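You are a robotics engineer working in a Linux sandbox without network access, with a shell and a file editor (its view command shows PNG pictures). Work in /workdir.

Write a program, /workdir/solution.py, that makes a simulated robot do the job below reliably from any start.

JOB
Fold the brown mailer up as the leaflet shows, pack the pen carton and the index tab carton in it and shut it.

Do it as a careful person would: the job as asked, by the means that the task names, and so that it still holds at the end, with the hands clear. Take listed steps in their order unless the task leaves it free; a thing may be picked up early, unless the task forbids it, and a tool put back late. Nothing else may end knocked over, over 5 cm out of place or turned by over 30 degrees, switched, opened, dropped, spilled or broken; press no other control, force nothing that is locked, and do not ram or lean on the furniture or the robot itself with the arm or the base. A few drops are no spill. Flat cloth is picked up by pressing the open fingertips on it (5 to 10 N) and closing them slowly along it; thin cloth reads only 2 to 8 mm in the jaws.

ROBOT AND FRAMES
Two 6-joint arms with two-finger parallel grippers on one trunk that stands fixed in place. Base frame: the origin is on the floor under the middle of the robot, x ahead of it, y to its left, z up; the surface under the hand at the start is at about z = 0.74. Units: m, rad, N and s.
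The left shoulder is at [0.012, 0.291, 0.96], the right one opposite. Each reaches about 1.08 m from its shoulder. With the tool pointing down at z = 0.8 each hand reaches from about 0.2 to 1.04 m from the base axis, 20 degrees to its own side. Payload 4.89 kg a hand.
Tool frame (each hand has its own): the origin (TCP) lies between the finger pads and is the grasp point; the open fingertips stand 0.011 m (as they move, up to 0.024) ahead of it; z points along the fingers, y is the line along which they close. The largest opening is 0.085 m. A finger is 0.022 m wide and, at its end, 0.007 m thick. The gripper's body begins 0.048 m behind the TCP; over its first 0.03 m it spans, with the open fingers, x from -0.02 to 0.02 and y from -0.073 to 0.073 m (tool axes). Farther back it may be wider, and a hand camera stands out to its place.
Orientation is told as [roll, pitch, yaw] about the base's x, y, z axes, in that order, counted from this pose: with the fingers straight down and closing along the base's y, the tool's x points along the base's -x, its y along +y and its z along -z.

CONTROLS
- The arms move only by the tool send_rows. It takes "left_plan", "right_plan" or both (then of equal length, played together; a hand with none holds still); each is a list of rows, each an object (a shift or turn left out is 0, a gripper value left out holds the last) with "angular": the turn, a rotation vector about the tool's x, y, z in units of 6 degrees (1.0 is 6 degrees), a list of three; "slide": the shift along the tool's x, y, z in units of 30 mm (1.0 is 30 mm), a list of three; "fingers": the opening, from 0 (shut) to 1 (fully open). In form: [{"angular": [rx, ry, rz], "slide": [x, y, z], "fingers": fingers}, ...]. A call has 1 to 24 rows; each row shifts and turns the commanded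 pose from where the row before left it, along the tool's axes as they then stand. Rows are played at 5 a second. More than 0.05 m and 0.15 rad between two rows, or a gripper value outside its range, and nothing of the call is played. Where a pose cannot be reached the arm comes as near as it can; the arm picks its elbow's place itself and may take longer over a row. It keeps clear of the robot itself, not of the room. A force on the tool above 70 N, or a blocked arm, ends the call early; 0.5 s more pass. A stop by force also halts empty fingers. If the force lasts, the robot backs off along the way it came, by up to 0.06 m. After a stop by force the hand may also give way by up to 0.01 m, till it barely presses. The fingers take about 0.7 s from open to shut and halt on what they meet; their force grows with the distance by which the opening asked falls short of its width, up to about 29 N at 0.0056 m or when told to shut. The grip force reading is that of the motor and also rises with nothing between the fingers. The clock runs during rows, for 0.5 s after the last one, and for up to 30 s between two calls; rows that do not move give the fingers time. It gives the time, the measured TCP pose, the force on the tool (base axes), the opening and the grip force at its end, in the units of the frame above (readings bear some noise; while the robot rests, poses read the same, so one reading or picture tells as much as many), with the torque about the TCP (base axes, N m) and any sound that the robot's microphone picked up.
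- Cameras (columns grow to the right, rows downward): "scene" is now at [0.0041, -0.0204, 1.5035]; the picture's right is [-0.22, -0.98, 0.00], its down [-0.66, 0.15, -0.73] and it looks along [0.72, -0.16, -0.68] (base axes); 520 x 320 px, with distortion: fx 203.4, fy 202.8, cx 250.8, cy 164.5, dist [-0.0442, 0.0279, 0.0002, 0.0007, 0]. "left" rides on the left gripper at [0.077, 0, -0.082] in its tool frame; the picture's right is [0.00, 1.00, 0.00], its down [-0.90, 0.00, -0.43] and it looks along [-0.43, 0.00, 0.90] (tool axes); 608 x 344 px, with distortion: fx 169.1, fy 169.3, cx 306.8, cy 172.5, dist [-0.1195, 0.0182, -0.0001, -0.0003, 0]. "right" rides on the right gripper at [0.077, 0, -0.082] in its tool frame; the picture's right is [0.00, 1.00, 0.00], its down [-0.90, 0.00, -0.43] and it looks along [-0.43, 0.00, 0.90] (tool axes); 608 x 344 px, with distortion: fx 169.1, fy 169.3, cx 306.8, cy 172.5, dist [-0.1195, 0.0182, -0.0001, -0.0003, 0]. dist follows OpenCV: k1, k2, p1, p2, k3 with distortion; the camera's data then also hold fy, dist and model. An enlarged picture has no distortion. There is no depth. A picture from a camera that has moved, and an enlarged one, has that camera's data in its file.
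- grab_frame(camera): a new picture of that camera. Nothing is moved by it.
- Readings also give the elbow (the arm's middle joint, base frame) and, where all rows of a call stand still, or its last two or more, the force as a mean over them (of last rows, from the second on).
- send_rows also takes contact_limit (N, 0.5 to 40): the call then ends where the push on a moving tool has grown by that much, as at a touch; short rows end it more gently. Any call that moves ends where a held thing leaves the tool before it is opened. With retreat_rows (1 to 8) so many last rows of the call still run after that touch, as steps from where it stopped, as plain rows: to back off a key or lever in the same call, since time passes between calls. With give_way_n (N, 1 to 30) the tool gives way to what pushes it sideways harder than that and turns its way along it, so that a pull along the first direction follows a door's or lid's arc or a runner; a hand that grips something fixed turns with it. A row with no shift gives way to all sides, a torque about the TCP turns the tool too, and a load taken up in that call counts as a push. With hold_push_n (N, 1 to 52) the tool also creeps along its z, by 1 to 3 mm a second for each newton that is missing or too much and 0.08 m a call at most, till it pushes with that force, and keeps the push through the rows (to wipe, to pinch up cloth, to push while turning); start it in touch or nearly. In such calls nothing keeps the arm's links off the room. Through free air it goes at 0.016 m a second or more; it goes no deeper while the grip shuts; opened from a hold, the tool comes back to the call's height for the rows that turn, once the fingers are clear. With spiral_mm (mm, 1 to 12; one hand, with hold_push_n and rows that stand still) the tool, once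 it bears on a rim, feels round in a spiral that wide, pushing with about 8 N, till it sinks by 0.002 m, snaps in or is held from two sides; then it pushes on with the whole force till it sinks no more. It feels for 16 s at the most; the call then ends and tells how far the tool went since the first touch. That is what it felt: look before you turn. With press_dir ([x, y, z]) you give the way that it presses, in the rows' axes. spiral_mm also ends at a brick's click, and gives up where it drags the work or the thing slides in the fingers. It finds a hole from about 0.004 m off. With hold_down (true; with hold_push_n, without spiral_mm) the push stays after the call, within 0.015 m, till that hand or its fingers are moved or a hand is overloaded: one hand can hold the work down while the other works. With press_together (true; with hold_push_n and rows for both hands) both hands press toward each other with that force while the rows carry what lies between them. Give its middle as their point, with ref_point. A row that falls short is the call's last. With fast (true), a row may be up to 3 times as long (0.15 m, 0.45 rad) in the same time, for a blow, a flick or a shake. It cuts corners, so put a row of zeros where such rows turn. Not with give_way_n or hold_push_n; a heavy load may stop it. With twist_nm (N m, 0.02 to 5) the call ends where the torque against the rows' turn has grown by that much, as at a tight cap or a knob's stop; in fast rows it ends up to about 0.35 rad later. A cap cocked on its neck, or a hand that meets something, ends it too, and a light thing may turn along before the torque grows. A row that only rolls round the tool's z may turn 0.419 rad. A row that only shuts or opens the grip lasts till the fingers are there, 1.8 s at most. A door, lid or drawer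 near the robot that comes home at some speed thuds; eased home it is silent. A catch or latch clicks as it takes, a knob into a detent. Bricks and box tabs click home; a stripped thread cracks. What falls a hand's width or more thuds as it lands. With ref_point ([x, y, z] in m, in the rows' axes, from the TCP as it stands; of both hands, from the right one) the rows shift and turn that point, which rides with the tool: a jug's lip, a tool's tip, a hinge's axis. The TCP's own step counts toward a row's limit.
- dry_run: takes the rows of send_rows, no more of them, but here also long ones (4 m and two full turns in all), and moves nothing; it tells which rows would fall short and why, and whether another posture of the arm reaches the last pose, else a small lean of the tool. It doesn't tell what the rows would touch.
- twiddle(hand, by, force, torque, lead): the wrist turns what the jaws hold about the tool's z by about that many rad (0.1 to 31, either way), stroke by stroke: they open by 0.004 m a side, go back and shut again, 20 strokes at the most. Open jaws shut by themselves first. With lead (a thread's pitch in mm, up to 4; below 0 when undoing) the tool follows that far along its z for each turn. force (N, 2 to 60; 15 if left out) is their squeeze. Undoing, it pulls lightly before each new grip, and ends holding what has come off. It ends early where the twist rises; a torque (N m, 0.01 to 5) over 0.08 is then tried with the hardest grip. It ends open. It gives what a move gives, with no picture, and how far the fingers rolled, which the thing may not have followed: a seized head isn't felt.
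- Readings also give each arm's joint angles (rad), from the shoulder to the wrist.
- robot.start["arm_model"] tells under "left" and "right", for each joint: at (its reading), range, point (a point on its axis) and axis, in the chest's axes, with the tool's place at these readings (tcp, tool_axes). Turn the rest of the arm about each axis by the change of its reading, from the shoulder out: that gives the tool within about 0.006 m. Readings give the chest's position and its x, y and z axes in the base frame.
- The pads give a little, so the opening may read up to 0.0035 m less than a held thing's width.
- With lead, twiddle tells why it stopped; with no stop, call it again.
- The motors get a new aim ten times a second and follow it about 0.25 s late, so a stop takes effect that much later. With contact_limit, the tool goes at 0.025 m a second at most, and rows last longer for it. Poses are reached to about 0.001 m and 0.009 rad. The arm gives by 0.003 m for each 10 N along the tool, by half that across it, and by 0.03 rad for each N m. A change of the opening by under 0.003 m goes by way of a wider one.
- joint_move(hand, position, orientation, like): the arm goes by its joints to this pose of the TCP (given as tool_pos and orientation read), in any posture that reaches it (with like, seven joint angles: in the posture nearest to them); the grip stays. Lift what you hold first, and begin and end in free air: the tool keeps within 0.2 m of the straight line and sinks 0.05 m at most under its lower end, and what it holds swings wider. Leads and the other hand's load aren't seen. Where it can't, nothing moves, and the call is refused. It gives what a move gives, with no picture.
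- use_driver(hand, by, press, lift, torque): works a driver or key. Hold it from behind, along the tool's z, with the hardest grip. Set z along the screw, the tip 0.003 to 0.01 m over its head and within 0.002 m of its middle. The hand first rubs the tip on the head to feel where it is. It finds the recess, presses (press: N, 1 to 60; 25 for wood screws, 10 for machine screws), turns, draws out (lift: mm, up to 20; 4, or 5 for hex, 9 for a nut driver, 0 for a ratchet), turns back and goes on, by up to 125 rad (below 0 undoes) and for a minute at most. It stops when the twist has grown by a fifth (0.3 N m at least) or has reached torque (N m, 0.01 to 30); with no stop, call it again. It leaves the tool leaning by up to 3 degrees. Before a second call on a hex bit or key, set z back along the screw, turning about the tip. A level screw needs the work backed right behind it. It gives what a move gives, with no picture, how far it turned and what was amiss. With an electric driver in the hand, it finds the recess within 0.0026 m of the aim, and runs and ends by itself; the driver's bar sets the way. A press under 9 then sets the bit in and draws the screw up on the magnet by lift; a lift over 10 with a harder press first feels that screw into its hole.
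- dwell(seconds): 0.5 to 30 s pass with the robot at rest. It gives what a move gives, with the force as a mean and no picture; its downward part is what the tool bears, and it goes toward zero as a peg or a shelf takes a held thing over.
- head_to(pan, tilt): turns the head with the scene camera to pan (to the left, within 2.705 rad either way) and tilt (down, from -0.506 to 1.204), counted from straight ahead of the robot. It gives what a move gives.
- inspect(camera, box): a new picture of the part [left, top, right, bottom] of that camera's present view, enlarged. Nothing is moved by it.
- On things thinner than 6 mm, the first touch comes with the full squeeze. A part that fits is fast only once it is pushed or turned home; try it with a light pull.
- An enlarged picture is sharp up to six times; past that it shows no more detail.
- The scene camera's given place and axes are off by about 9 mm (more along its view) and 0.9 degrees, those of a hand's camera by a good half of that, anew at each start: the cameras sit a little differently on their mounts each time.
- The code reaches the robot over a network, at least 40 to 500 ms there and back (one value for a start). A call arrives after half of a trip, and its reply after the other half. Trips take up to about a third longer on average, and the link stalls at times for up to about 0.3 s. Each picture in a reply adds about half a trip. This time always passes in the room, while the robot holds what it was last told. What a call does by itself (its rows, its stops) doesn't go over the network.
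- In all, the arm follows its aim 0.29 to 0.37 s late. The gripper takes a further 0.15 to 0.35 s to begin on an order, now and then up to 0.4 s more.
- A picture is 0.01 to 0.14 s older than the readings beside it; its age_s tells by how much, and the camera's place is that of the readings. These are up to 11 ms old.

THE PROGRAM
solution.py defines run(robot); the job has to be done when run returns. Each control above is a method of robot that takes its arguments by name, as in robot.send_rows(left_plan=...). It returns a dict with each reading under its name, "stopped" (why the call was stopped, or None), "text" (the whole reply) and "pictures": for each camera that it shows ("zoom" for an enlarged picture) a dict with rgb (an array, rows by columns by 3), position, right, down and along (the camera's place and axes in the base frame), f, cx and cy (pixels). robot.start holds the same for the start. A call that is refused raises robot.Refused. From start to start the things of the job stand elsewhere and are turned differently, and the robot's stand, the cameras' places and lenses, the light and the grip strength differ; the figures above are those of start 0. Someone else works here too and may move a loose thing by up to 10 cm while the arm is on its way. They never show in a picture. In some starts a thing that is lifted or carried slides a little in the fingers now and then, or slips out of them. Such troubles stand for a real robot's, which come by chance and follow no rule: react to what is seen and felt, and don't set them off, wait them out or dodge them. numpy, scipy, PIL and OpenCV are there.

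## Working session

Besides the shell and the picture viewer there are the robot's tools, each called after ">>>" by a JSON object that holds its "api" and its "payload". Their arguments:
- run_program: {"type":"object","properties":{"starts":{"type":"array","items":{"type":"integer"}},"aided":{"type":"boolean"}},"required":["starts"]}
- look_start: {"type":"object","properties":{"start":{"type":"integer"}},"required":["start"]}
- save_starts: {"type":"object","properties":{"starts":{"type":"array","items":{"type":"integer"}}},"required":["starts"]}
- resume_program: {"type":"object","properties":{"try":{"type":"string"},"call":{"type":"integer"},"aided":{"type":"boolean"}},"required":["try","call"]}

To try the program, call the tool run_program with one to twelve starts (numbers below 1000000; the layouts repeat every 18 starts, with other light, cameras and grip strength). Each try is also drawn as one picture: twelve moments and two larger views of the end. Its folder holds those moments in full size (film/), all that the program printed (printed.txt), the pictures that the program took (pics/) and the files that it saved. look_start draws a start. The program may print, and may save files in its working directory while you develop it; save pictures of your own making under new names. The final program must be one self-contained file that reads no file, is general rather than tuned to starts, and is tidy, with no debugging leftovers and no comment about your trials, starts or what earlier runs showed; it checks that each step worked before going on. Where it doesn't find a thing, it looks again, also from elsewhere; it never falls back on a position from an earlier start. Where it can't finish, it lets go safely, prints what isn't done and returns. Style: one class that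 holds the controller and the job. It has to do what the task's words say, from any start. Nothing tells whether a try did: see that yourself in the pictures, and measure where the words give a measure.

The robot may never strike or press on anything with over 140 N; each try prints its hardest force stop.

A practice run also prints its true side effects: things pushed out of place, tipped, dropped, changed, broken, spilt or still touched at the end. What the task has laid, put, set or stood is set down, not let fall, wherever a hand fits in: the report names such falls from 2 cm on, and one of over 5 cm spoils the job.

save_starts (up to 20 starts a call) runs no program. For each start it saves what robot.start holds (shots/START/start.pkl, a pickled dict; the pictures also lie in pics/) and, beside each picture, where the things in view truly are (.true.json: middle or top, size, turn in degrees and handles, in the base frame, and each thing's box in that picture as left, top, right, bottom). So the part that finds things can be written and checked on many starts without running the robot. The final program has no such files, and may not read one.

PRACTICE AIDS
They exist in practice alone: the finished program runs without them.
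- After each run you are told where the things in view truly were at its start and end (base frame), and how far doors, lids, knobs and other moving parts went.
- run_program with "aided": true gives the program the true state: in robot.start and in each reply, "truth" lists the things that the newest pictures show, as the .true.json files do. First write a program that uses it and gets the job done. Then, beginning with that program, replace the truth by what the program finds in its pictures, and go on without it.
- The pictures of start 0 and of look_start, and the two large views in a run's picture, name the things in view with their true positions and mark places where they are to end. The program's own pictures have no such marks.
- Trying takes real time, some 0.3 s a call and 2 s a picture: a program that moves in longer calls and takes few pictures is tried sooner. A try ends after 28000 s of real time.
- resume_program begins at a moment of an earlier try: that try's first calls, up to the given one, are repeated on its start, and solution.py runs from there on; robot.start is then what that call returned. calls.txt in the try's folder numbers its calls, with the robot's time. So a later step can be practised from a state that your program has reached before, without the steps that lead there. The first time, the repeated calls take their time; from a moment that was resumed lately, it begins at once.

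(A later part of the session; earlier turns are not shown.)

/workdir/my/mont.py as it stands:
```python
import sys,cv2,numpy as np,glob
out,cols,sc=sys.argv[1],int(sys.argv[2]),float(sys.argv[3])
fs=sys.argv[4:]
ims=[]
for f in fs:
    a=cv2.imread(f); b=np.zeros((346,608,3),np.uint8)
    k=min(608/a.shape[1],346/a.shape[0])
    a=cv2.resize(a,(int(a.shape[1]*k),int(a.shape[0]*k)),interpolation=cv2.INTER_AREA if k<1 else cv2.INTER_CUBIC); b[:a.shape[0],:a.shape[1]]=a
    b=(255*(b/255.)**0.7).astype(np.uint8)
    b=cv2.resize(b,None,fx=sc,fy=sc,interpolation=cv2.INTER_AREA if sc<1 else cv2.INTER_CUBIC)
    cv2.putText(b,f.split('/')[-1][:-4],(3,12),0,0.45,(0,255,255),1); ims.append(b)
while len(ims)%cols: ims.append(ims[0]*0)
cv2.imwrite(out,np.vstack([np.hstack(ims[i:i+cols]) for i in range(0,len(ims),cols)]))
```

```bash
cd /workdir && ls runs | head -4; ls my/*.png | head -30 | tr '\n' ' '; python my/mont.py /tmp/m.png 2 1 runs/002_start2/pics/00[125]_zoom.png; for s in 8 18 24; do my/L 043_start$s "MARK shut_lid" | sed -n '3,5p;8p'; done; my/L 043_start18 "MARK pack" "MARK fold_lid" | grep -E "lower|PEN|IND"; my/L 043_start8 "^\[21 " "^\[2[6-9] "; my/L 043_start8 "SEE.21" "^\[23 ";  my/L 043_start24 "roll_side" "let_go" | head -14
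```

```text
002_start2
003_start2
004_start17
005_start17
my/a.png my/b.png my/scenes0.png my/scenes1.png [337 590s] lead_lid_down:1372 L e-2,-1,6 F12 w51 R e-2,-2,2 F4 w39 l=4 tf=106 
[338 594s] lead_lid_down:1373 L e-2,-1,6 F12 w51 R e-2,-1,2 F5 w39 rlw=88 fw=85 l=70 tf=98 
[339 597s] lead_lid_down:1374 L e-2,-1,6 F11 w51 R e-1,-1,4 F11 w60 fw=83 l=91 tf=88 
 SEE[347] shut_lid:1383 mai ok 532/584 (645,-241,-92) err -1.5 -1.3 0.4 back=89(91) lid=86(91) tuck=87(88) | 
[393 605s] lead_lid_down:1372 L e0,-3,7 F12 w50 R e0,-0,3 F7 w38 tf=104 l=4 
[394 609s] lead_lid_down:1373 L e0,-3,7 F11 w50 R F5 w40 tf=96 l=71 
[395 612s] lead_lid_down:1374 L e0,-3,7 F8 w50 R e-1,-2,3 F10 w61 tf=88 l=91 fw=83 PENin(-4,28,-1) 
 SEE[403] shut_lid:1383 mai ok 471/525 (692,-191,-91) err -1.5 1.0 0.2 back=90(91) lid=86(91) tuck=86(88) | 
[306 548s] lead_lid_down:1372 L e2,-1,6 F13 w51 R e3,-1,1 F8 w39 l=2 tf=107 
[307 553s] lead_lid_down:1373 L e2,-1,6 F12 w51 R F7 w40 l=69 
[308 556s] lead_lid_down:1374 L e2,-1,6 F13 w51 R e2,-1,3 F10 w61 fw=83 l=91 tf=88 
 SEE[316] shut_lid:1383 mai ok 534/579 (647,-239,-92) err 0.2 -0.1 -0.1 back=89(91) lid=87(91) tuck=87(88) | 
[229 384s] pick:883 R e3,2,1 F1 w63 PEN(738,-3,-124) 
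 SEE[233] pick:884 pen ok 50/138 (729,-17,57) err -0.1 1.6 0.5 | PEN(729,-19,-124)
 SEE[246] lower:937 mai ok 291/506 (715,-448,-90) err 0.2 0.7 -0.2 back=86(86) lid=0(0) | 
 SEE[246] lower:940 pen ok 104/138 (710,-451,89) err 0.2 0.4 -0.5 tilt14 z=94(93) roll=-13 pitch=0 | 
[247 404s] lower:943 R e2,3,1 F2 w44 PENin(-3,18,0) 
[258 417s] push_pens_back:976 R e-1,1,-2 F1 w0 PENin(-3,28,-0) 
[273 431s] drag:853 R e2,-3,2 F1 w0 IND(939,-43,-12) 
[283 440s] drag:853 R F1 w0 IND(823,-88,-12) 
 SEE[300] lower:937 mai ok 337/559 (718,-447,-90) err -1.0 1.8 -0.3 back=84(86) lid=1(-1) | 
 SEE[300] lower:940 ind ok 75/90 (692,-447,91) err -0.9 1.1 0.8 tilt1 z=76(75) roll=2 pitch=-2 | 
[301 462s] lower:943 R e-0,3,6 F1 w80 INDin(-4,-23,-0) stopped in row 12 (right hand): the force on the tool changed by as much as was asked; the comm
[302 463s] lower:950 R F1 w80 INDin(-4,-18,0) 
 SEE[21] pick:884 pen ok 126/138 (721,-125,-80) err 0.4 -1.4 0.0 | 
[22 36s] pick:887 R F1 w63 PEN(772,-130,-75) 
[23 38s] pick:888 R e0,3,7 F3 w63 stopped in row 4 (right hand): the force on the tool changed by as much as was asked; the commanded pose now lies on
 SEE[216] pack:967 mai ok 305/524 (666,-499,-90) err 0.4 -1.1 -0.3 back=85(86) lid=1(0) | 
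 SEE[220] pack:968 pen ok 107/138 (686,-502,90) err 2.2 -1.5 -0.3 | 
[221 396s] push_pens_back:976 R e-2,2,0 F0 w0 PENin(2,30,0) 
[222 397s] push_pens_back:976 R F1 w0 
 SEE[226] push_pens_back:980 mai ok 382/571 (666,-499,-90) err -0.4 -0.7 -0.1 back=85(86) lid=2(0) | 
 SEE[226] push_pens_back:981 pen ok 100/138 (698,-500,90) err 0.6 -0.4 -0.1 | 
[227 403s] pack:958 R F1 w85 
 SEE[231] pack:959 ind ok 65/90 (902,-121,-4) err 0.5 -1.5 0.3 | 
[232 409s] pick:883 R F1 w85 
 SEE[236] pick:884 ind ok 73/90 (903,-122,-4) err 0.9 -1.6 0.3 | 
[237 412s] pick:887 R F1 w85 
[238 414s] pick:888 R F0 w85 
[239 416s] pick:889 R F2 w80 
[240 421s] pack:962 R e4,-2,0 F1 w80 
 SEE[244] lower:937 mai ok 343/562 (667,-498,-90) err -0.3 -0.4 -0.2 back=84(86) lid=3(0) | 
 SEE[244] lower:940 ind ok 74/90 (649,-502,91) err -0.1 -1.8 1.0 tilt1 z=76(76) roll=3 pitch=-2 | 
[245 429s] lower:943 R e-3,-1,7 F1 w80 INDin(1,-25,0) stopped in row 12 (right hand): the force on the tool changed by as much as was asked; the comma
[246 430s] lower:950 R F1 w80 INDin(1,-18,0) 
[247 432s] pack:965 R F0 w85 
[248 434s] pack:966 R F0 w85 
 SEE[252] pack:967 mai ok 359/577 (667,-499,-90) err -0.1 -0.4 0.0 back=84(86) lid=4(0) | 
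 SEE[256] pack:968 ind ok 46/90 (650,-501,89) err 1.7 -1.6 0.3 | 
MARK fold_lid call 256 real 544
[257 441s] take_side_wall:1321 R F1 w34 
 SEE[261] take_side_wall:1322 mai ok 379/574 (667,-499,-90) err -0.4 -0.8 0.4 back=85(86) lid=2(0) | 
[262 446s] take_side_wall:1323 R F1 w34 
[263 450s] take_side_wall:1324 R F0 w34 
[264 451s] take_side_wall:1325 R F0 w10 
[265 455s] carry:1019 R F1 w10 
[266 458s] fold_lid:1333 L F1 w0 
[267 460s] take_side_wall:1321 L F1 w34 
 SEE[271] take_side_wall:1322 mai ok 260/453 (645,-244,-90) err -0.9 -1.0 0.3 back=85(86) lid=2(0) | 
[272 465s] take_side_wall:1323 L F0 w34 
[273 469s] take_side_wall:1324 L e0,1,-3 F1 w34 
[274 470s] take_side_wall:1325 L e0,1,-3 F1 w10 
[275 472s] let_go:1221 R F1 w35 
[276 475s] let_go:1222 R F0 w0 
[277 478s] pinch_wing:1256 R F1 w36 
 SEE[281] pinch_wing:1257 mai ok 363/522 (646,-245,-90) err -0.5 -1.9 0.1 back=84(86) lid=3(0) | 
[282 483s] pinch_wing:1258 R F1 w36 
[283 484s] pinch_wing:1259 R F2 w3 
[284 488s] crease_wing:1267 L F7 w10 R F7 w3 rlw=96 bw=85 l=2 
[285 490s] crease_wing:1268 R F3 w3 rlw=40 
[286 491s] crease_wing:1269 R F1 w24 
[287 494s] crease_wing:1270 R e1,-2,2 F1 w44 
[288 496s] crease_wing:1271 R F2 w44 rlw=119 
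[289 498s] crease_wing:1274 R F2 w30 rlw=132 l=-1 
[290 500s] crease_wing:1274 R F3 w14 rlw=157 l=2 
[291 501s] crease_wing:1274 R e1,-2,1 F4 w7 rlw=172 
[292 503s] let_go:1221 L F1 w34 
[293 506s] let_go:1222 L e2,-2,3 F1 w0 
[294 509s] pinch_wing:1256 L e-0,-2,3 F1 w36 
 SEE[298] pinch_wing:1257 mai ok 376/557 (647,-241,-90) err -0.3 -0.4 -0.1 tilt1 back=83(84) lid=3(2) | 
[299 513s] pinch_wing:1258 L F1 w36 
[300 515s] pinch_wing:1259 L F1 w3 
[301 518s] crease_wing:1267 L F1 w3 llw=96 
[302 520s] crease_wing:1268 L F4 w3 llw=40 
[303 522s] crease_wing:1269 L F1 w24 
[304 524s] crease_wing:1270 L F1 w44 
[305 528s] crease_wing:1271 L F2 w44 llw=128 
[306 529s] crease_wing:1274 L F1 w30 llw=143 
[307 531s] crease_wing:1274 L F2 w15 llw=161 
[308 532s] crease_wing:1274 L F3 w8 llw=172 
[309 534s] release_wing:1279 L F1 w56 llw=130 
[310 536s] release_wing:1280 L F1 w56 llw=93 
[311 541s] crease_tuck:1302 L F5 w0 tf=108 
[312 543s] crease_tuck:1304 L e0,3,1 F1 w0 tf=55 
[313 547s] square_wing:1288 L e1,3,1 F1 w44 
[314 549s] square_wing:1290 L e1,3,1 F1 w6 llw=89 
[315 551s] square_wing:1291 L e1,3,1 F1 w44 
[316 552s] square_wing:1292 L e3,2,-1 F1 w44 
 SEE[320] square_wing:1294 mai ok 375/573 (647,-241,-91) err -0.4 -1.6 0.3 back=84(84) lid=3(1) tuck=54(55) wing=92(89) | 
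[321 561s] hold_down:1313 L e-2,-1,7 F12 w48 
[322 563s] release_wing:1279 L e-2,-1,6 F12 w51 R F1 w56 rlw=127 l=0 
[323 565s] release_wing:1280 L e-2,-1,6 F12 w51 R e-1,2,2 F2 w56 rlw=104 
 SEE[327] fold_lid:1345 mai ok 323/502 (647,-241,-91) err -0.3 -1.8 0.4 back=82(84) lid=3(-0) tuck=54(54) wing=104(104) | 
[328 572s] square_wing:1288 L e-2,-1,6 F11 w51 R F0 w44 
[329 574s] square_wing:1290 L e-2,-1,6 F11 w51 R F0 w5 rlw=87 INDin(-0,-20,-0) 
[330 576s] square_wing:1291 L e-2,-1,6 F12 w51 R e2,0,-2 F0 w44 
[331 578s] square_wing:1292 L e-2,-1,6 F12 w51 R e3,-0,-1 F0 w44 
 SEE[335] square_wing:1294 mai ok 350/521 (647,-241,-91) err -0.1 -1.5 0.5 back=82(84) lid=3(-0) tuck=55(54) wing=88(87) | 
MARK shut_lid call 335 real 782
[336 588s] lead_lid_down:1371 L e-2,-1,6 F12 w51 R e-2,-2,0 F0 w38 
[337 590s] lead_lid_down:1372 L e-2,-1,6 F12 w51 R e-2,-2,2 F4 w39 l=4 tf=106 
[338 594s] lead_lid_down:1373 L e-2,-1,6 F12 w51 R e-2,-1,2 F5 w39 rlw=88 fw=85 l=70 tf=98 
[339 597s] lead_lid_down:1374 L e-2,-1,6 F11 w51 R e-1,-1,4 F11 w60 fw=83 l=91 tf=88 
[341 612s] lead_lid_down:1376 L e-2,-1,6 F12 w51 R e-3,-3,-3 F1 w0 bw=91 
[342 616s] shut_lid:1380 L F1 w0 
 SEE[347] shut_lid:1383 mai ok 532/584 (645,-241,-92) err -1.5 -1.3 0.4 back=89(91) lid=86(91) tuck=87(88) | 
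END real 846
[102 196s] roll_side_wall:1184 R F1 w0 riw=4 rwt=4 row=8 
[103 200s] roll_side_wall:1185 R F2 w44 rfe=89 row=85 bw=81 
[104 203s] roll_side_wall:1186 R F2 w44 riw=12 rwt=78 row=89 
[105 207s] roll_side_wall:1187 R e2,-0,1 F3 w44 riw=74 rwt=80 rbe=89 
[106 209s] press_side_wall_home:1197 R e2,-1,3 F4 w12 riw=108 rwt=70 
[107 210s] press_side_wall_home:1198 R e2,-1,4 F7 w11 
[108 212s] press_side_wall_home:1199 R e2,-1,3 F9 w10 riw=110 
[109 214s] press_side_wall_home:1202 R e2,-1,9 F20 w9 
[110 216s] press_side_wall_home:1202 R e2,-1,15 F34 w9 rwt=71 
[111 217s] press_side_wall_home:1202 R e2,-1,18 F42 w10 riw=105 rwt=75 
[112 219s] press_side_wall_home:1202 R e2,-1,21 F48 w10 riw=101 rwt=80 heard: click, click 
[113 220s] press_side_wall_home:1206 R F2 w10 bw=83 
[114 222s] let_go:1221 L F1 w34 
[131 260s] roll_side_wall:1184 L F2 w0 low=9 lwt=5 liw=4 
```

View /tmp/m.png

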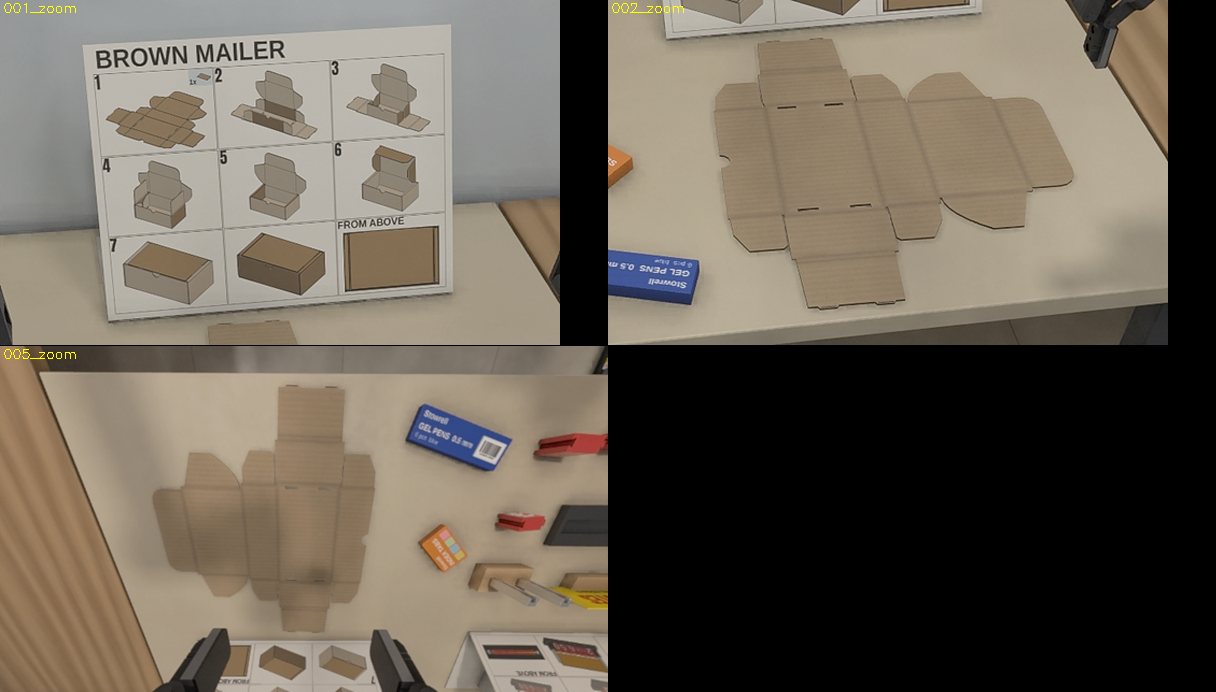

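```bash
cd /workdir; wc -l src/*; cat src/a_head.py
```

```text
  155 src/a_head.py
  340 src/b_vision.py
  255 src/c_motion.py
  665 src/d_job.py
  100 src/z_dev.py
 1515 total
"""Fold the brown mailer, pack the pen carton and the index tab carton in it, and shut it.

Lengths are in mm and angles in degrees; they are converted where the robot is called.
The mailer's own frame lies under the middle of its base: X runs along the front wall to
the right, Y toward the lid and Z up. A `side` is +1 for the right and -1 for the left, and
names a half of the mailer as well as the hand that works on it.
"""
import re
from collections import namedtuple
from contextlib import suppress
from itertools import product

import cv2
import numpy as np
from scipy.spatial.transform import Rotation

LEFT, RIGHT = -1, 1
NAME = {LEFT: "left", RIGHT: "right"}
UP = np.array([0.0, 0.0, 1.0])
FRONT = np.array([0.0, -1.0, 0.0])
TABLE = 740.0
ATTEMPTS = 4


# ---------------------------------------------------------------------------- geometry

def sin(angle):
    return np.sin(np.radians(angle))


def cos(angle):
    return np.cos(np.radians(angle))


def wrap(angle, period=360):
    return (angle + period / 2) % period - period / 2


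def unit(v):
    v = np.asarray(v, float)
    return v / np.maximum(np.linalg.norm(v, axis=-1, keepdims=True), 1e-9)


def heading_of(v):
    return np.degrees(np.arctan2(v[1], v[0]))


def grid(xs, ys):
    return np.stack(np.meshgrid(xs, ys, [0.0], indexing="ij"), -1)[:, :, 0]


def turned(rotvec):
    return Rotation.from_rotvec(np.asarray(rotvec, float), degrees=True).as_matrix()


def angle_between(a, b):
    return np.degrees(Rotation.from_matrix(a.T @ b).magnitude())


# ---------------------------------------------------------------------------- the robot

Pose = namedtuple("Pose", "tcp axes gap step", defaults=(45,))
FINGERS_DOWN = np.diag([-1.0, 1.0, -1.0])
FULL_GAP = 85
MOST_ROWS = 24
PAD_WIDTH, PAD_DEPTH = 22, 6.5
HAND_CAMERA = np.array([77.0, 0.0, -82.0])


def tool_axes(along, camera):
    """Tool axes with the fingers along one direction and the camera toward another."""
    z = unit(along)
    x = unit(camera - z * np.dot(camera, z))
    return np.column_stack([x, np.cross(z, x), z])


def lean_and_roll(axes):
    """Split tool axes into a lean from the vertical (two parts) and a roll of the wrist."""
    z = axes[:, 2]
    lean = unit(np.cross(-UP, z)) * np.degrees(np.arccos(np.clip(-z[2], -1, 1)))
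    rest = turned(-lean) @ axes @ FINGERS_DOWN
    return np.array([lean[0], lean[1], heading_of(rest[:, 0])])


def leaned_and_rolled(parts):
    return turned([parts[0], parts[1], 0]) @ turned(UP * parts[2]) @ FINGERS_DOWN


def leaning(heading, lean, roll):
    """Tool axes with the fingers leaning from straight down toward a heading."""
    return leaned_and_rolled([lean * sin(heading), -lean * cos(heading), roll])


def tips_ahead(gap):
    return np.sqrt(57.5 ** 2 - (gap / 2 - 5.7) ** 2) - 33.4


def tips_at(point, axes, gap=0, edge=0, pad=0, back=0):
    """The pose that has the middle between the fingertips `back` short of a point.

    With `edge` or `pad` at +1 or -1 it is instead their edge at that end of the tool's x,
    or the face of the pad at that end of its y.
    """
    return Pose(point - axes @ [edge * PAD_WIDTH / 2, pad * gap / 2, tips_ahead(gap) + back], axes, gap)


def shifted(pose, by):
    return pose._replace(tcp=pose.tcp + by, step=45)


def slowly(step, *poses):
    """The same poses, to be reached in rows no longer than `step`."""
    return [pose._replace(step=step) for pose in poses]


def viewing(target, distance, heading, lean, roll):
    """A pose that leans toward a heading and has a target in its camera's clear view."""
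    axes = leaning(heading, lean, roll)
    sight = np.array([-sin(10), 0, cos(10)])
    return Pose(target - axes @ (HAND_CAMERA + distance * sight), axes, FULL_GAP)


def shoulder(side):
    return np.array([60.0, -420.0 * side, 960.0])


def reach_to_spare(side, pose):
    """How much farther the arm could stretch at a pose; below zero if it can't take it."""
    mirror = np.diag([1.0, side, 1.0])
    x, y, z = (mirror @ pose.axes @ mirror).T
    wrist = mirror @ (pose.tcp - shoulder(side)) - 242 * z
    pan = np.arctan2(wrist[1], wrist[0]) - np.arcsin(min(1, 134 / np.hypot(*wrist[:2])))
    across = np.array([-np.sin(pan), np.cos(pan), 0])
    link = unit(np.cross(z, across))
    if abs(z @ across) > 0.92 or abs(np.arctan2(y @ link, -x @ link)) > 2.9:
        return -100.0
    return 817 - np.linalg.norm(wrist - 100 * link - 134 * across)


# The part of the table that both arms reach well, and poses from which to look over it.
WORK_AREA = np.array([820.0, -300.0, TABLE])
HANDY_REACH = 850
OUTLOOKS = [{RIGHT: viewing(WORK_AREA - [0, 40, 0], *right), LEFT: viewing(WORK_AREA + [0, 60, 0], *left)}
            for right, left in [((430, 0, 0, 0), (560, -60, 38, -60)),
                                ((340, 90, 32, -90), (430, -40, 35, 50)),
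                                ((340, 0, 30, 60), (520, -70, 50, 100))]]
ASIDE = viewing(WORK_AREA - [60, 0, 0], 600, -55, 52, 90)

# Where the mailer lies for each step: how far in from the table's front edge, how far at
# least from its right end, how far at most from the left shoulder, and its yaw.
STATIONS = {"pinching": (22, 285, 980, -97), RIGHT: (30, 285, 966, -106),
            LEFT: (30, 285, 966, -72), "packing": (75, 145, 1300, -90),
            "closing": (55, 260, 885, -90)}
```

```bash
cd /workdir; cat src/b_vision.py | head -520
```

```text
# ---------------------------------------------------------------------------- the things
#
# A thing is a tree of flat panels. Its state is a dict of its "x", "y" and "yaw" on the
# table and of the fold of each panel. A panel's frame has its origin on its hinge, and its
# axes are those of the mailer as long as that lies flat.

Panel = namedtuple("Panel", "parent hinge corners rim outward thickness")
MAILER, PENS, TABS = "mailer", "pen carton", "index tab carton"
CARTON_SIZE = {PENS: (150, 45), TABS: (80, 50)}
CARTON_HEIGHT, GRASP_HEIGHT = 18, 7
CARD = 3
WALL_X, WALL_HEIGHT = 89.5, 64.2
INSIDE = np.array([84.7, 52.4])
LIFT = 80


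def panel(parent, hinge, outline, thickness=CARD):
    outline = np.array(outline, np.float32)
    if cv2.contourArea(outline, oriented=True) < 0:
        outline = outline[::-1]
    outline = np.pad(outline, [(0, 0), (0, 1)])
    corners = np.vstack([np.linspace(a, b, int(np.linalg.norm(b - a) / 9) + 1, endpoint=False)
                         for a, b in zip(outline, np.roll(outline, -1, axis=0))])
    pieces = np.roll(corners, -1, axis=0) - corners
    long = np.linalg.norm(pieces, axis=1) > 5
    return Panel(parent, np.array([*hinge, 0.0]), corners, (corners + pieces / 2)[long],
                 unit(np.cross(pieces, UP))[long], thickness)


def mirrored(*right_half):
    return [*right_half, *[(-x, y) for x, y in reversed(right_half)]]


def mailer_panels():
    panels = {
        "base": panel(None, (0, 0), mirrored((93.1, -53.9), (93.1, 53.9))),
        "front": panel("base", (0, -53.9), mirrored((6, -51), (11, -61.2), (90, -61.2), (90, 0))),
        "back": panel("base", (0, 53.9), mirrored((90, 0), (90, 60.8))),
        "lid": panel("back", (0, 60.8), mirrored((82, 0), (82, 104.7))),
        "tuck": panel("lid", (0, 104.7), mirrored((77, 0), (77, 35), (71, 48), (57, 54.6))),
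    }
    ear = np.array([(0, 4), (50, 4.6), (50, 42.6), (25.7, 56.6), (0, 58)])
    wing = [(0, 2.8), (12.5, 6.8), (24.5, 13.8), (38.5, 27.3), (51.2, 46.3), (51.2, 79.6), (0, 97.3)]
    inner = mirrored((51.2, 0), (48.1, 59.3), (37, 59.3), (36, 62), (21, 62), (20, 59.3))
    for side in NAME:
        for name, parent, hinge, outline in [
            ("front ear", "front", 90, ear * [1, -1]),
            ("back ear", "back", 90, ear),
            ("wing", "lid", 82.5, wing),
            ("outer", "base", 93.1, np.fliplr(mirrored((55.5, 0), (55.5, 61.2)))),
            ("top", (side, "outer"), 61.2, np.fliplr(mirrored((53, 0), (53, 6.8)))),
            ("inner", (side, "top"), 6.8, np.fliplr(inner)),
        ]:
            panels[side, name] = panel(parent, (side * hinge, 0), np.multiply(outline, [side, 1]))
    return panels


PANELS = {MAILER: mailer_panels()} | {
    carton: {"base": panel(None, (0, 0), mirrored((x / 2, -y / 2), (x / 2, y / 2)), CARTON_HEIGHT)}
    for carton, (x, y) in CARTON_SIZE.items()}


def frames(thing, state):
    """The origin and the axes of each panel of a thing."""
    result = {}
    for name, part in PANELS[thing].items():
        if part.parent is None:
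            origin = [state["x"], state["y"], TABLE + part.thickness / 2 + state.get("z", 0)]
            axes = turned(UP * state["yaw"]) @ turned([state.get("roll", 0), state.get("pitch", 0), 0])
            result[name] = np.array(origin), axes
        else:
            origin, axes = result[part.parent]
            fold = turned(unit(np.cross(part.hinge, UP)) * state.get(name, 0))
            result[name] = origin + axes @ part.hinge, axes @ fold
    return result


def rims(thing, state):
    """Points on all panels' rims, with the way outward and the way to a face at each."""
    result = []
    for name, (origin, axes) in frames(thing, state).items():
        part = PANELS[thing][name]
        to_face = np.tile(axes[:, 2] * part.thickness / 2, (len(part.rim), 1))
        result.append([origin + part.rim @ axes.T, part.outward @ axes.T, to_face])
    return np.concatenate(result, axis=1)


def moved(state, shift):
    return state | {"x": state["x"] + shift[0], "y": state["y"] + shift[1]}


def locked_side(side):
    return {(side, "front ear"): 90, (side, "back ear"): 90,
            (side, "outer"): 90, (side, "top"): 81, (side, "inner"): 99}


def sweep(fold, radius):
    """Where the middle of the shut fingertips is, out from a hinge and ahead, to fold a flap."""
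    off = (CARD / 2 + PAD_DEPTH * np.sign(cos(fold))) * np.sqrt(abs(cos(fold)))
    return radius * cos(fold) + CARD / 2 * sin(fold), radius * sin(fold) - off


# How the flat mailer slides: its centre of mass, the radius at which the table's friction
# acts, and spots on its rim (X, Y, direction) at which a push turns it to the left.
BALANCE = np.array([0.0, 50.0, 0.0])
FRICTION_RADIUS = 125
PUSH_SPOTS = [(190, -49.7, 90), (-190, 49.7, -90), (77, 241, 180), (-140, -82, 0)]


def balance_point(state):
    return [state["x"], state["y"], TABLE] + turned(UP * state["yaw"]) @ BALANCE


def turning_push(state, contact, turn):
    """The flat mailer's states while a push turns it, and the poses of the pushing finger."""
    mirror = np.array([np.sign(turn), 1, 1])
    spot, push = mirror * [*contact[:2], 0], mirror * [cos(contact[2]), sin(contact[2]), 0]
    pivot = BALANCE + np.cross(UP, push) * FRICTION_RADIUS ** 2 / np.cross(spot - BALANCE, push)[2]
    fixed = [state["x"], state["y"], TABLE] + turned(UP * state["yaw"]) @ pivot
    roll = wrap(state["yaw"] + turn / 2 + heading_of(push) + 90, 180) - turn / 2

    def finger(angle, off=0):
        point = fixed + turned(UP * (state["yaw"] + angle)) @ (spot - (PAD_DEPTH + off) * push - pivot)
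        return tips_at(point, leaning(0, 0, roll + angle))

    angles, states = np.linspace(0, turn, 9), []
    for yaw in state["yaw"] + angles:
        x, y, _ = fixed - turned(UP * yaw) @ pivot
        states.append({"x": x, "y": y, "yaw": yaw})
    return states, [finger(0, 9), *map(finger, angles), finger(turn, 8)]


# ---------------------------------------------------------------------------- seeing
#
# Things are found by laying their outlines on the edges of their colours in the pictures.

View = namedtuple("View", "camera place axes focal centre distortion tint")
MOUNT_DOUBT = {"left": [5] * 3 + [0.6] * 3, "right": [5] * 3 + [0.6] * 3,
               "scene": [10, 10, 20] + [1] * 3}
PLACE_DOUBT = {"x": 10, "y": 10, "yaw": 5}
LID_DOUBT = {"back": 10, "lid": 3}
ANYWHERE = {"x": WORK_AREA[0], "y": WORK_AREA[1], "yaw": 0}
CARD_OVER_TABLE = np.array([0.096, 0.096, -0.2])


def view_of(camera, picture):
    """A picture's tint is the log of its red over green, of green over blue, and of green."""
    red, green, blue = cv2.split(np.log(2 + cv2.GaussianBlur(
        np.float32(picture["rgb"]), (0, 0), 0.6)))
    left, _, right = np.linalg.svd([picture[key] for key in ("right", "down", "along")])
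    return View(camera, 1000 * np.array(picture["position"]), (left @ right).T,
                np.array([picture["f"], picture.get("fy", picture["f"])]),
                np.array([picture["cx"], picture["cy"]]) - 0.5, picture.get("dist", [0] * 5),
                np.dstack([red - green, green - blue, green]))


def remounted(view, state):
    """A view with its camera shifted and turned on its mount as a state says."""
    error = np.array([state.get((view.camera, i), 0) for i in range(6)])
    return view._replace(place=view.place + view.axes @ error[:3],
                         axes=view.axes @ turned(error[3:]))


def project(view, points):
    local = (points - view.place) @ view.axes
    x, y = np.moveaxis(local[..., :2] / np.maximum(local[..., 2:], 5), -1, 0)
    k1, k2, p1, p2, _ = view.distortion
    r = np.minimum(x * x + y * y, 7)
    gain = 1 + k1 * r + k2 * r * r + 2 * p1 * y + 2 * p2 * x
    return np.stack([x * gain + p2 * r, y * gain + p1 * r], -1) * view.focal + view.centre


def sample(image, pixels, beyond=0.0):
    """Values of an image at a two-dimensional array of pixels."""
    pixels = np.float32(np.clip(pixels, -9, 9999))
    return cv2.remap(image, pixels, None, cv2.INTER_LINEAR, borderValue=(beyond,) * 3)


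def likeness(thing, view):
    """+1 where a view has the colour of a thing, -1 where not, 0 where it is too dark."""
    red, yellow, light = cv2.split(view.tint)
    if thing == MAILER:
        card = np.minimum((red + 0.055) / 0.04, (0.25 - red) / 0.05)
        return np.clip(card, -1, 1) * np.clip(5 * (light + 1.5), 0, 1)
    if thing == PENS:
        tests = (-0.65 - red - yellow) / 0.25, (light - yellow + 1.2) / 0.2
    else:
        shaded_card = np.clip(0.15 - 0.15 * light, 0.12, 0.27)
        tests = ((red + yellow - 0.3) / 0.2, (red - shaded_card) / 0.06, yellow / 0.1,
                 (light + 1.5) / 0.2)
    value = np.clip(np.min(tests, axis=0), -1, 1)
    printed = np.zeros(value.shape, np.uint8)
    for blob in cv2.findContours(np.uint8(value > 0), cv2.RETR_EXTERNAL, cv2.CHAIN_APPROX_NONE)[0]:
        cv2.fillPoly(printed, [cv2.convexHull(blob)], 1)
    value[cv2.erode(printed, None) > 0] = 1
    return value


def silhouette(thing, state, view):
    mask = np.zeros(view.tint.shape[:2], np.float32)
    for name, (origin, axes) in frames(thing, state).items():
        part = PANELS[thing][name]
        for z in np.linspace(-0.5, 0.5, part.thickness // CARD + 2) * part.thickness:
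            pixels = project(view, origin + (part.corners + z * UP) @ axes.T)
            cv2.fillPoly(mask, [np.int32(8 * np.clip(pixels, -4e3, 4e3))], 1, shift=3)
    return mask


def scan(thing, state, views, span, turns):
    """The state within `span` of a guess, and turned by one of `turns`, that fits best."""
    step = 12 if thing == MAILER else 9
    steps = np.arange(-(span // step), span // step + 1) * step
    shifts = grid(steps, steps).reshape(-1, 1, 3)
    middle = np.array([state["x"], state["y"], 0])
    points, outward, _ = rims(thing, state)[:, ::3 if thing == MAILER else 1]
    scores = np.zeros((len(turns), len(shifts)))
    for view in views:
        field = likeness(thing, view)
        beside = project(view, points + step * outward)
        free = sample(silhouette(thing, state, view), beside[None])[0] == 0
        for score, turn in zip(scores, turns if free.any() else []):
            for way in (1, -1):
                probes = (points - way * step * outward - middle)[free] @ turned(UP * turn).T
                score += way * sample(field, project(view, middle + shifts + probes)).sum(1)
    turn, shift = np.unravel_index(scores.argmax(), scores.shape)
    x, y, _ = middle + shifts[shift, 0]
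    return state | {"x": x, "y": y, "yaw": state["yaw"] + turns[turn]}


Edges = namedtuple("Edges", "index face pixels across expected")


def find_edges(thing, state, view, field, reach):
    """Where a view shows the outline, up to `reach` (in pixels, or in mm if those are more)."""
    points, outward, to_face = rims(thing, state)
    pixels = project(view, points)
    normal = unit(project(view, points + unit(np.cross(outward, to_face))) - pixels)[:, ::-1] * [1, -1]
    normal *= np.sign(np.sum((project(view, points + outward) - pixels) * normal, 1))[:, None]
    face = np.sign(np.sum((project(view, points + to_face) - pixels) * normal, 1))[:, None]
    pixels = project(view, points + face * to_face)
    normal *= np.maximum(1, view.focal[0] / np.linalg.norm(points - view.place, axis=1))[:, None]

    def along(image, offsets, beyond=0.0):
        return sample(image, pixels[:, None] + offsets[..., None] * normal[:, None], beyond)

    expected = along(silhouette(thing, state, view), np.array([2.5, 5]), 1.0).max(1) < 0.1
    offsets = np.arange(-reach - 3, reach + 3.1, 0.5)
    kernel = np.sign(np.arange(6, -7, -1))[None] / 12
    contrast = cv2.filter2D(along(field, offsets), -1, kernel)[:, 6:-6]
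    best = np.argmax(contrast - 0.02 * np.abs(offsets[6:-6]), axis=1)
    found = expected & (contrast[np.arange(len(best)), best] > 0.55)
    shift = offsets[6:-6][best, None]
    for _ in range(2):
        shift = shift + along(field, shift + np.array([-0.5, 0, 0.5])).mean(1, keepdims=True)
    across = normal / np.maximum(np.sum(normal ** 2, axis=1, keepdims=True), 1)
    return Edges(np.flatnonzero(found), face[found], (pixels + shift * normal)[found],
                 across[found], np.flatnonzero(expected))


Fit = namedtuple("Fit", "state doubt matched expected")


def fit(thing, state, views, doubt):
    """Refine those values of a state that `doubt` names, with how far off each may be."""
    names, scales = list(doubt), np.array(list(doubt.values()), float)
    start = np.array([state.get(name, 0) for name in names], float)
    fields = [likeness(thing, view) for view in views]

    def state_at(change):
        return state | dict(zip(names, start + scales * change))

    def misses(change, edges):
        now = state_at(change)
        points, _, to_face = rims(thing, now)
        return np.concatenate([
            np.sum((project(remounted(view, now), points[e.index] + e.face * to_face[e.index])
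                    - e.pixels) * e.across, axis=1) for view, e in zip(views, edges)])

    change, nudges = np.zeros(len(names)), np.eye(len(names))
    for reach in (14, 14, 10, 7, 5, 3, 3):
        now = state_at(change)
        edges = [find_edges(thing, now, remounted(view, now), field, reach)
                 for view, field in zip(views, fields)]
        miss = misses(change, edges)
        slope = np.array([misses(change + nudge / 100, edges) - miss for nudge in nudges]) * 100
        for _ in range(4):
            weighted = slope / (1 + (miss / (0.4 * reach)) ** 2) ** 2
            firmness = weighted @ slope.T + nudges
            step = -np.linalg.solve(firmness, weighted @ miss + change)
            change, miss = change + step, miss + step @ slope
    left = scales * np.sqrt(np.diag(np.linalg.inv(firmness)))
    matched = np.concatenate([e.index for e in edges])[np.abs(miss) < 1.8]
    return Fit(state_at(change), dict(zip(names, left)), matched,
               np.concatenate([e.expected for e in edges]))


def table_grid(xs, ys):
    return grid(xs, ys) + TABLE * UP


def tint_at(view, points):
    """The tints that a view shows at points, where it shows them and they aren't dark."""
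    tints = sample(view.tint, project(view, points), np.nan).reshape(-1, 3)
    tints = tints[~np.isnan(tints[:, 0])]
    return tints[tints[:, 2] > np.percentile(tints[:, 2], 80) - 0.7]


def front_edge(view):
    """The x of the table's edge, in a view from above the table."""
    xs = np.arange(450, 800.0)
    tint = sample(view.tint, project(view, table_grid(xs, np.arange(-560, 120, 4))), np.nan)
    rise = np.clip(np.nan_to_num(tint[8:] - tint[:-8]) @ [0, 4, 1], 0, 1.5).mean(axis=1)
    return xs[4:-4][rise > 0.9 * rise.max()].mean()


MAP_X, MAP_Y = np.arange(400, 1300, 5), np.arange(-900, 400, 5)


def bare_table(view):
    tint = sample(view.tint, project(view, table_grid(MAP_X, MAP_Y)), -9.0)
    return np.all(abs(tint + CARD_OVER_TABLE) < [0.06, 0.075, 0.8], axis=-1)


def footprint(thing, state, margin=0):
    cells = np.zeros((len(MAP_X), len(MAP_Y)), np.uint8)
    for name, (origin, axes) in frames(thing, state).items():
        x, y, _ = (origin + PANELS[thing][name].corners @ axes.T).T
        cv2.fillPoly(cells, [np.int32(np.c_[y - MAP_Y[0], x - MAP_X[0]] / 5 + 0.5)], 1)
    return distances_to(cells) <= margin


def distances_to(cells):
    return 5 * cv2.distanceTransform(np.uint8(cells == 0), cv2.DIST_L2, 5)


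def on_map(values, points):
    cells = (np.atleast_2d(points)[..., 1::-1] - [MAP_Y[0], MAP_X[0]]) / 5
    return sample(values, cells.reshape(-1, cells.shape[-2], 2)).reshape(cells.shape[:-1])
```

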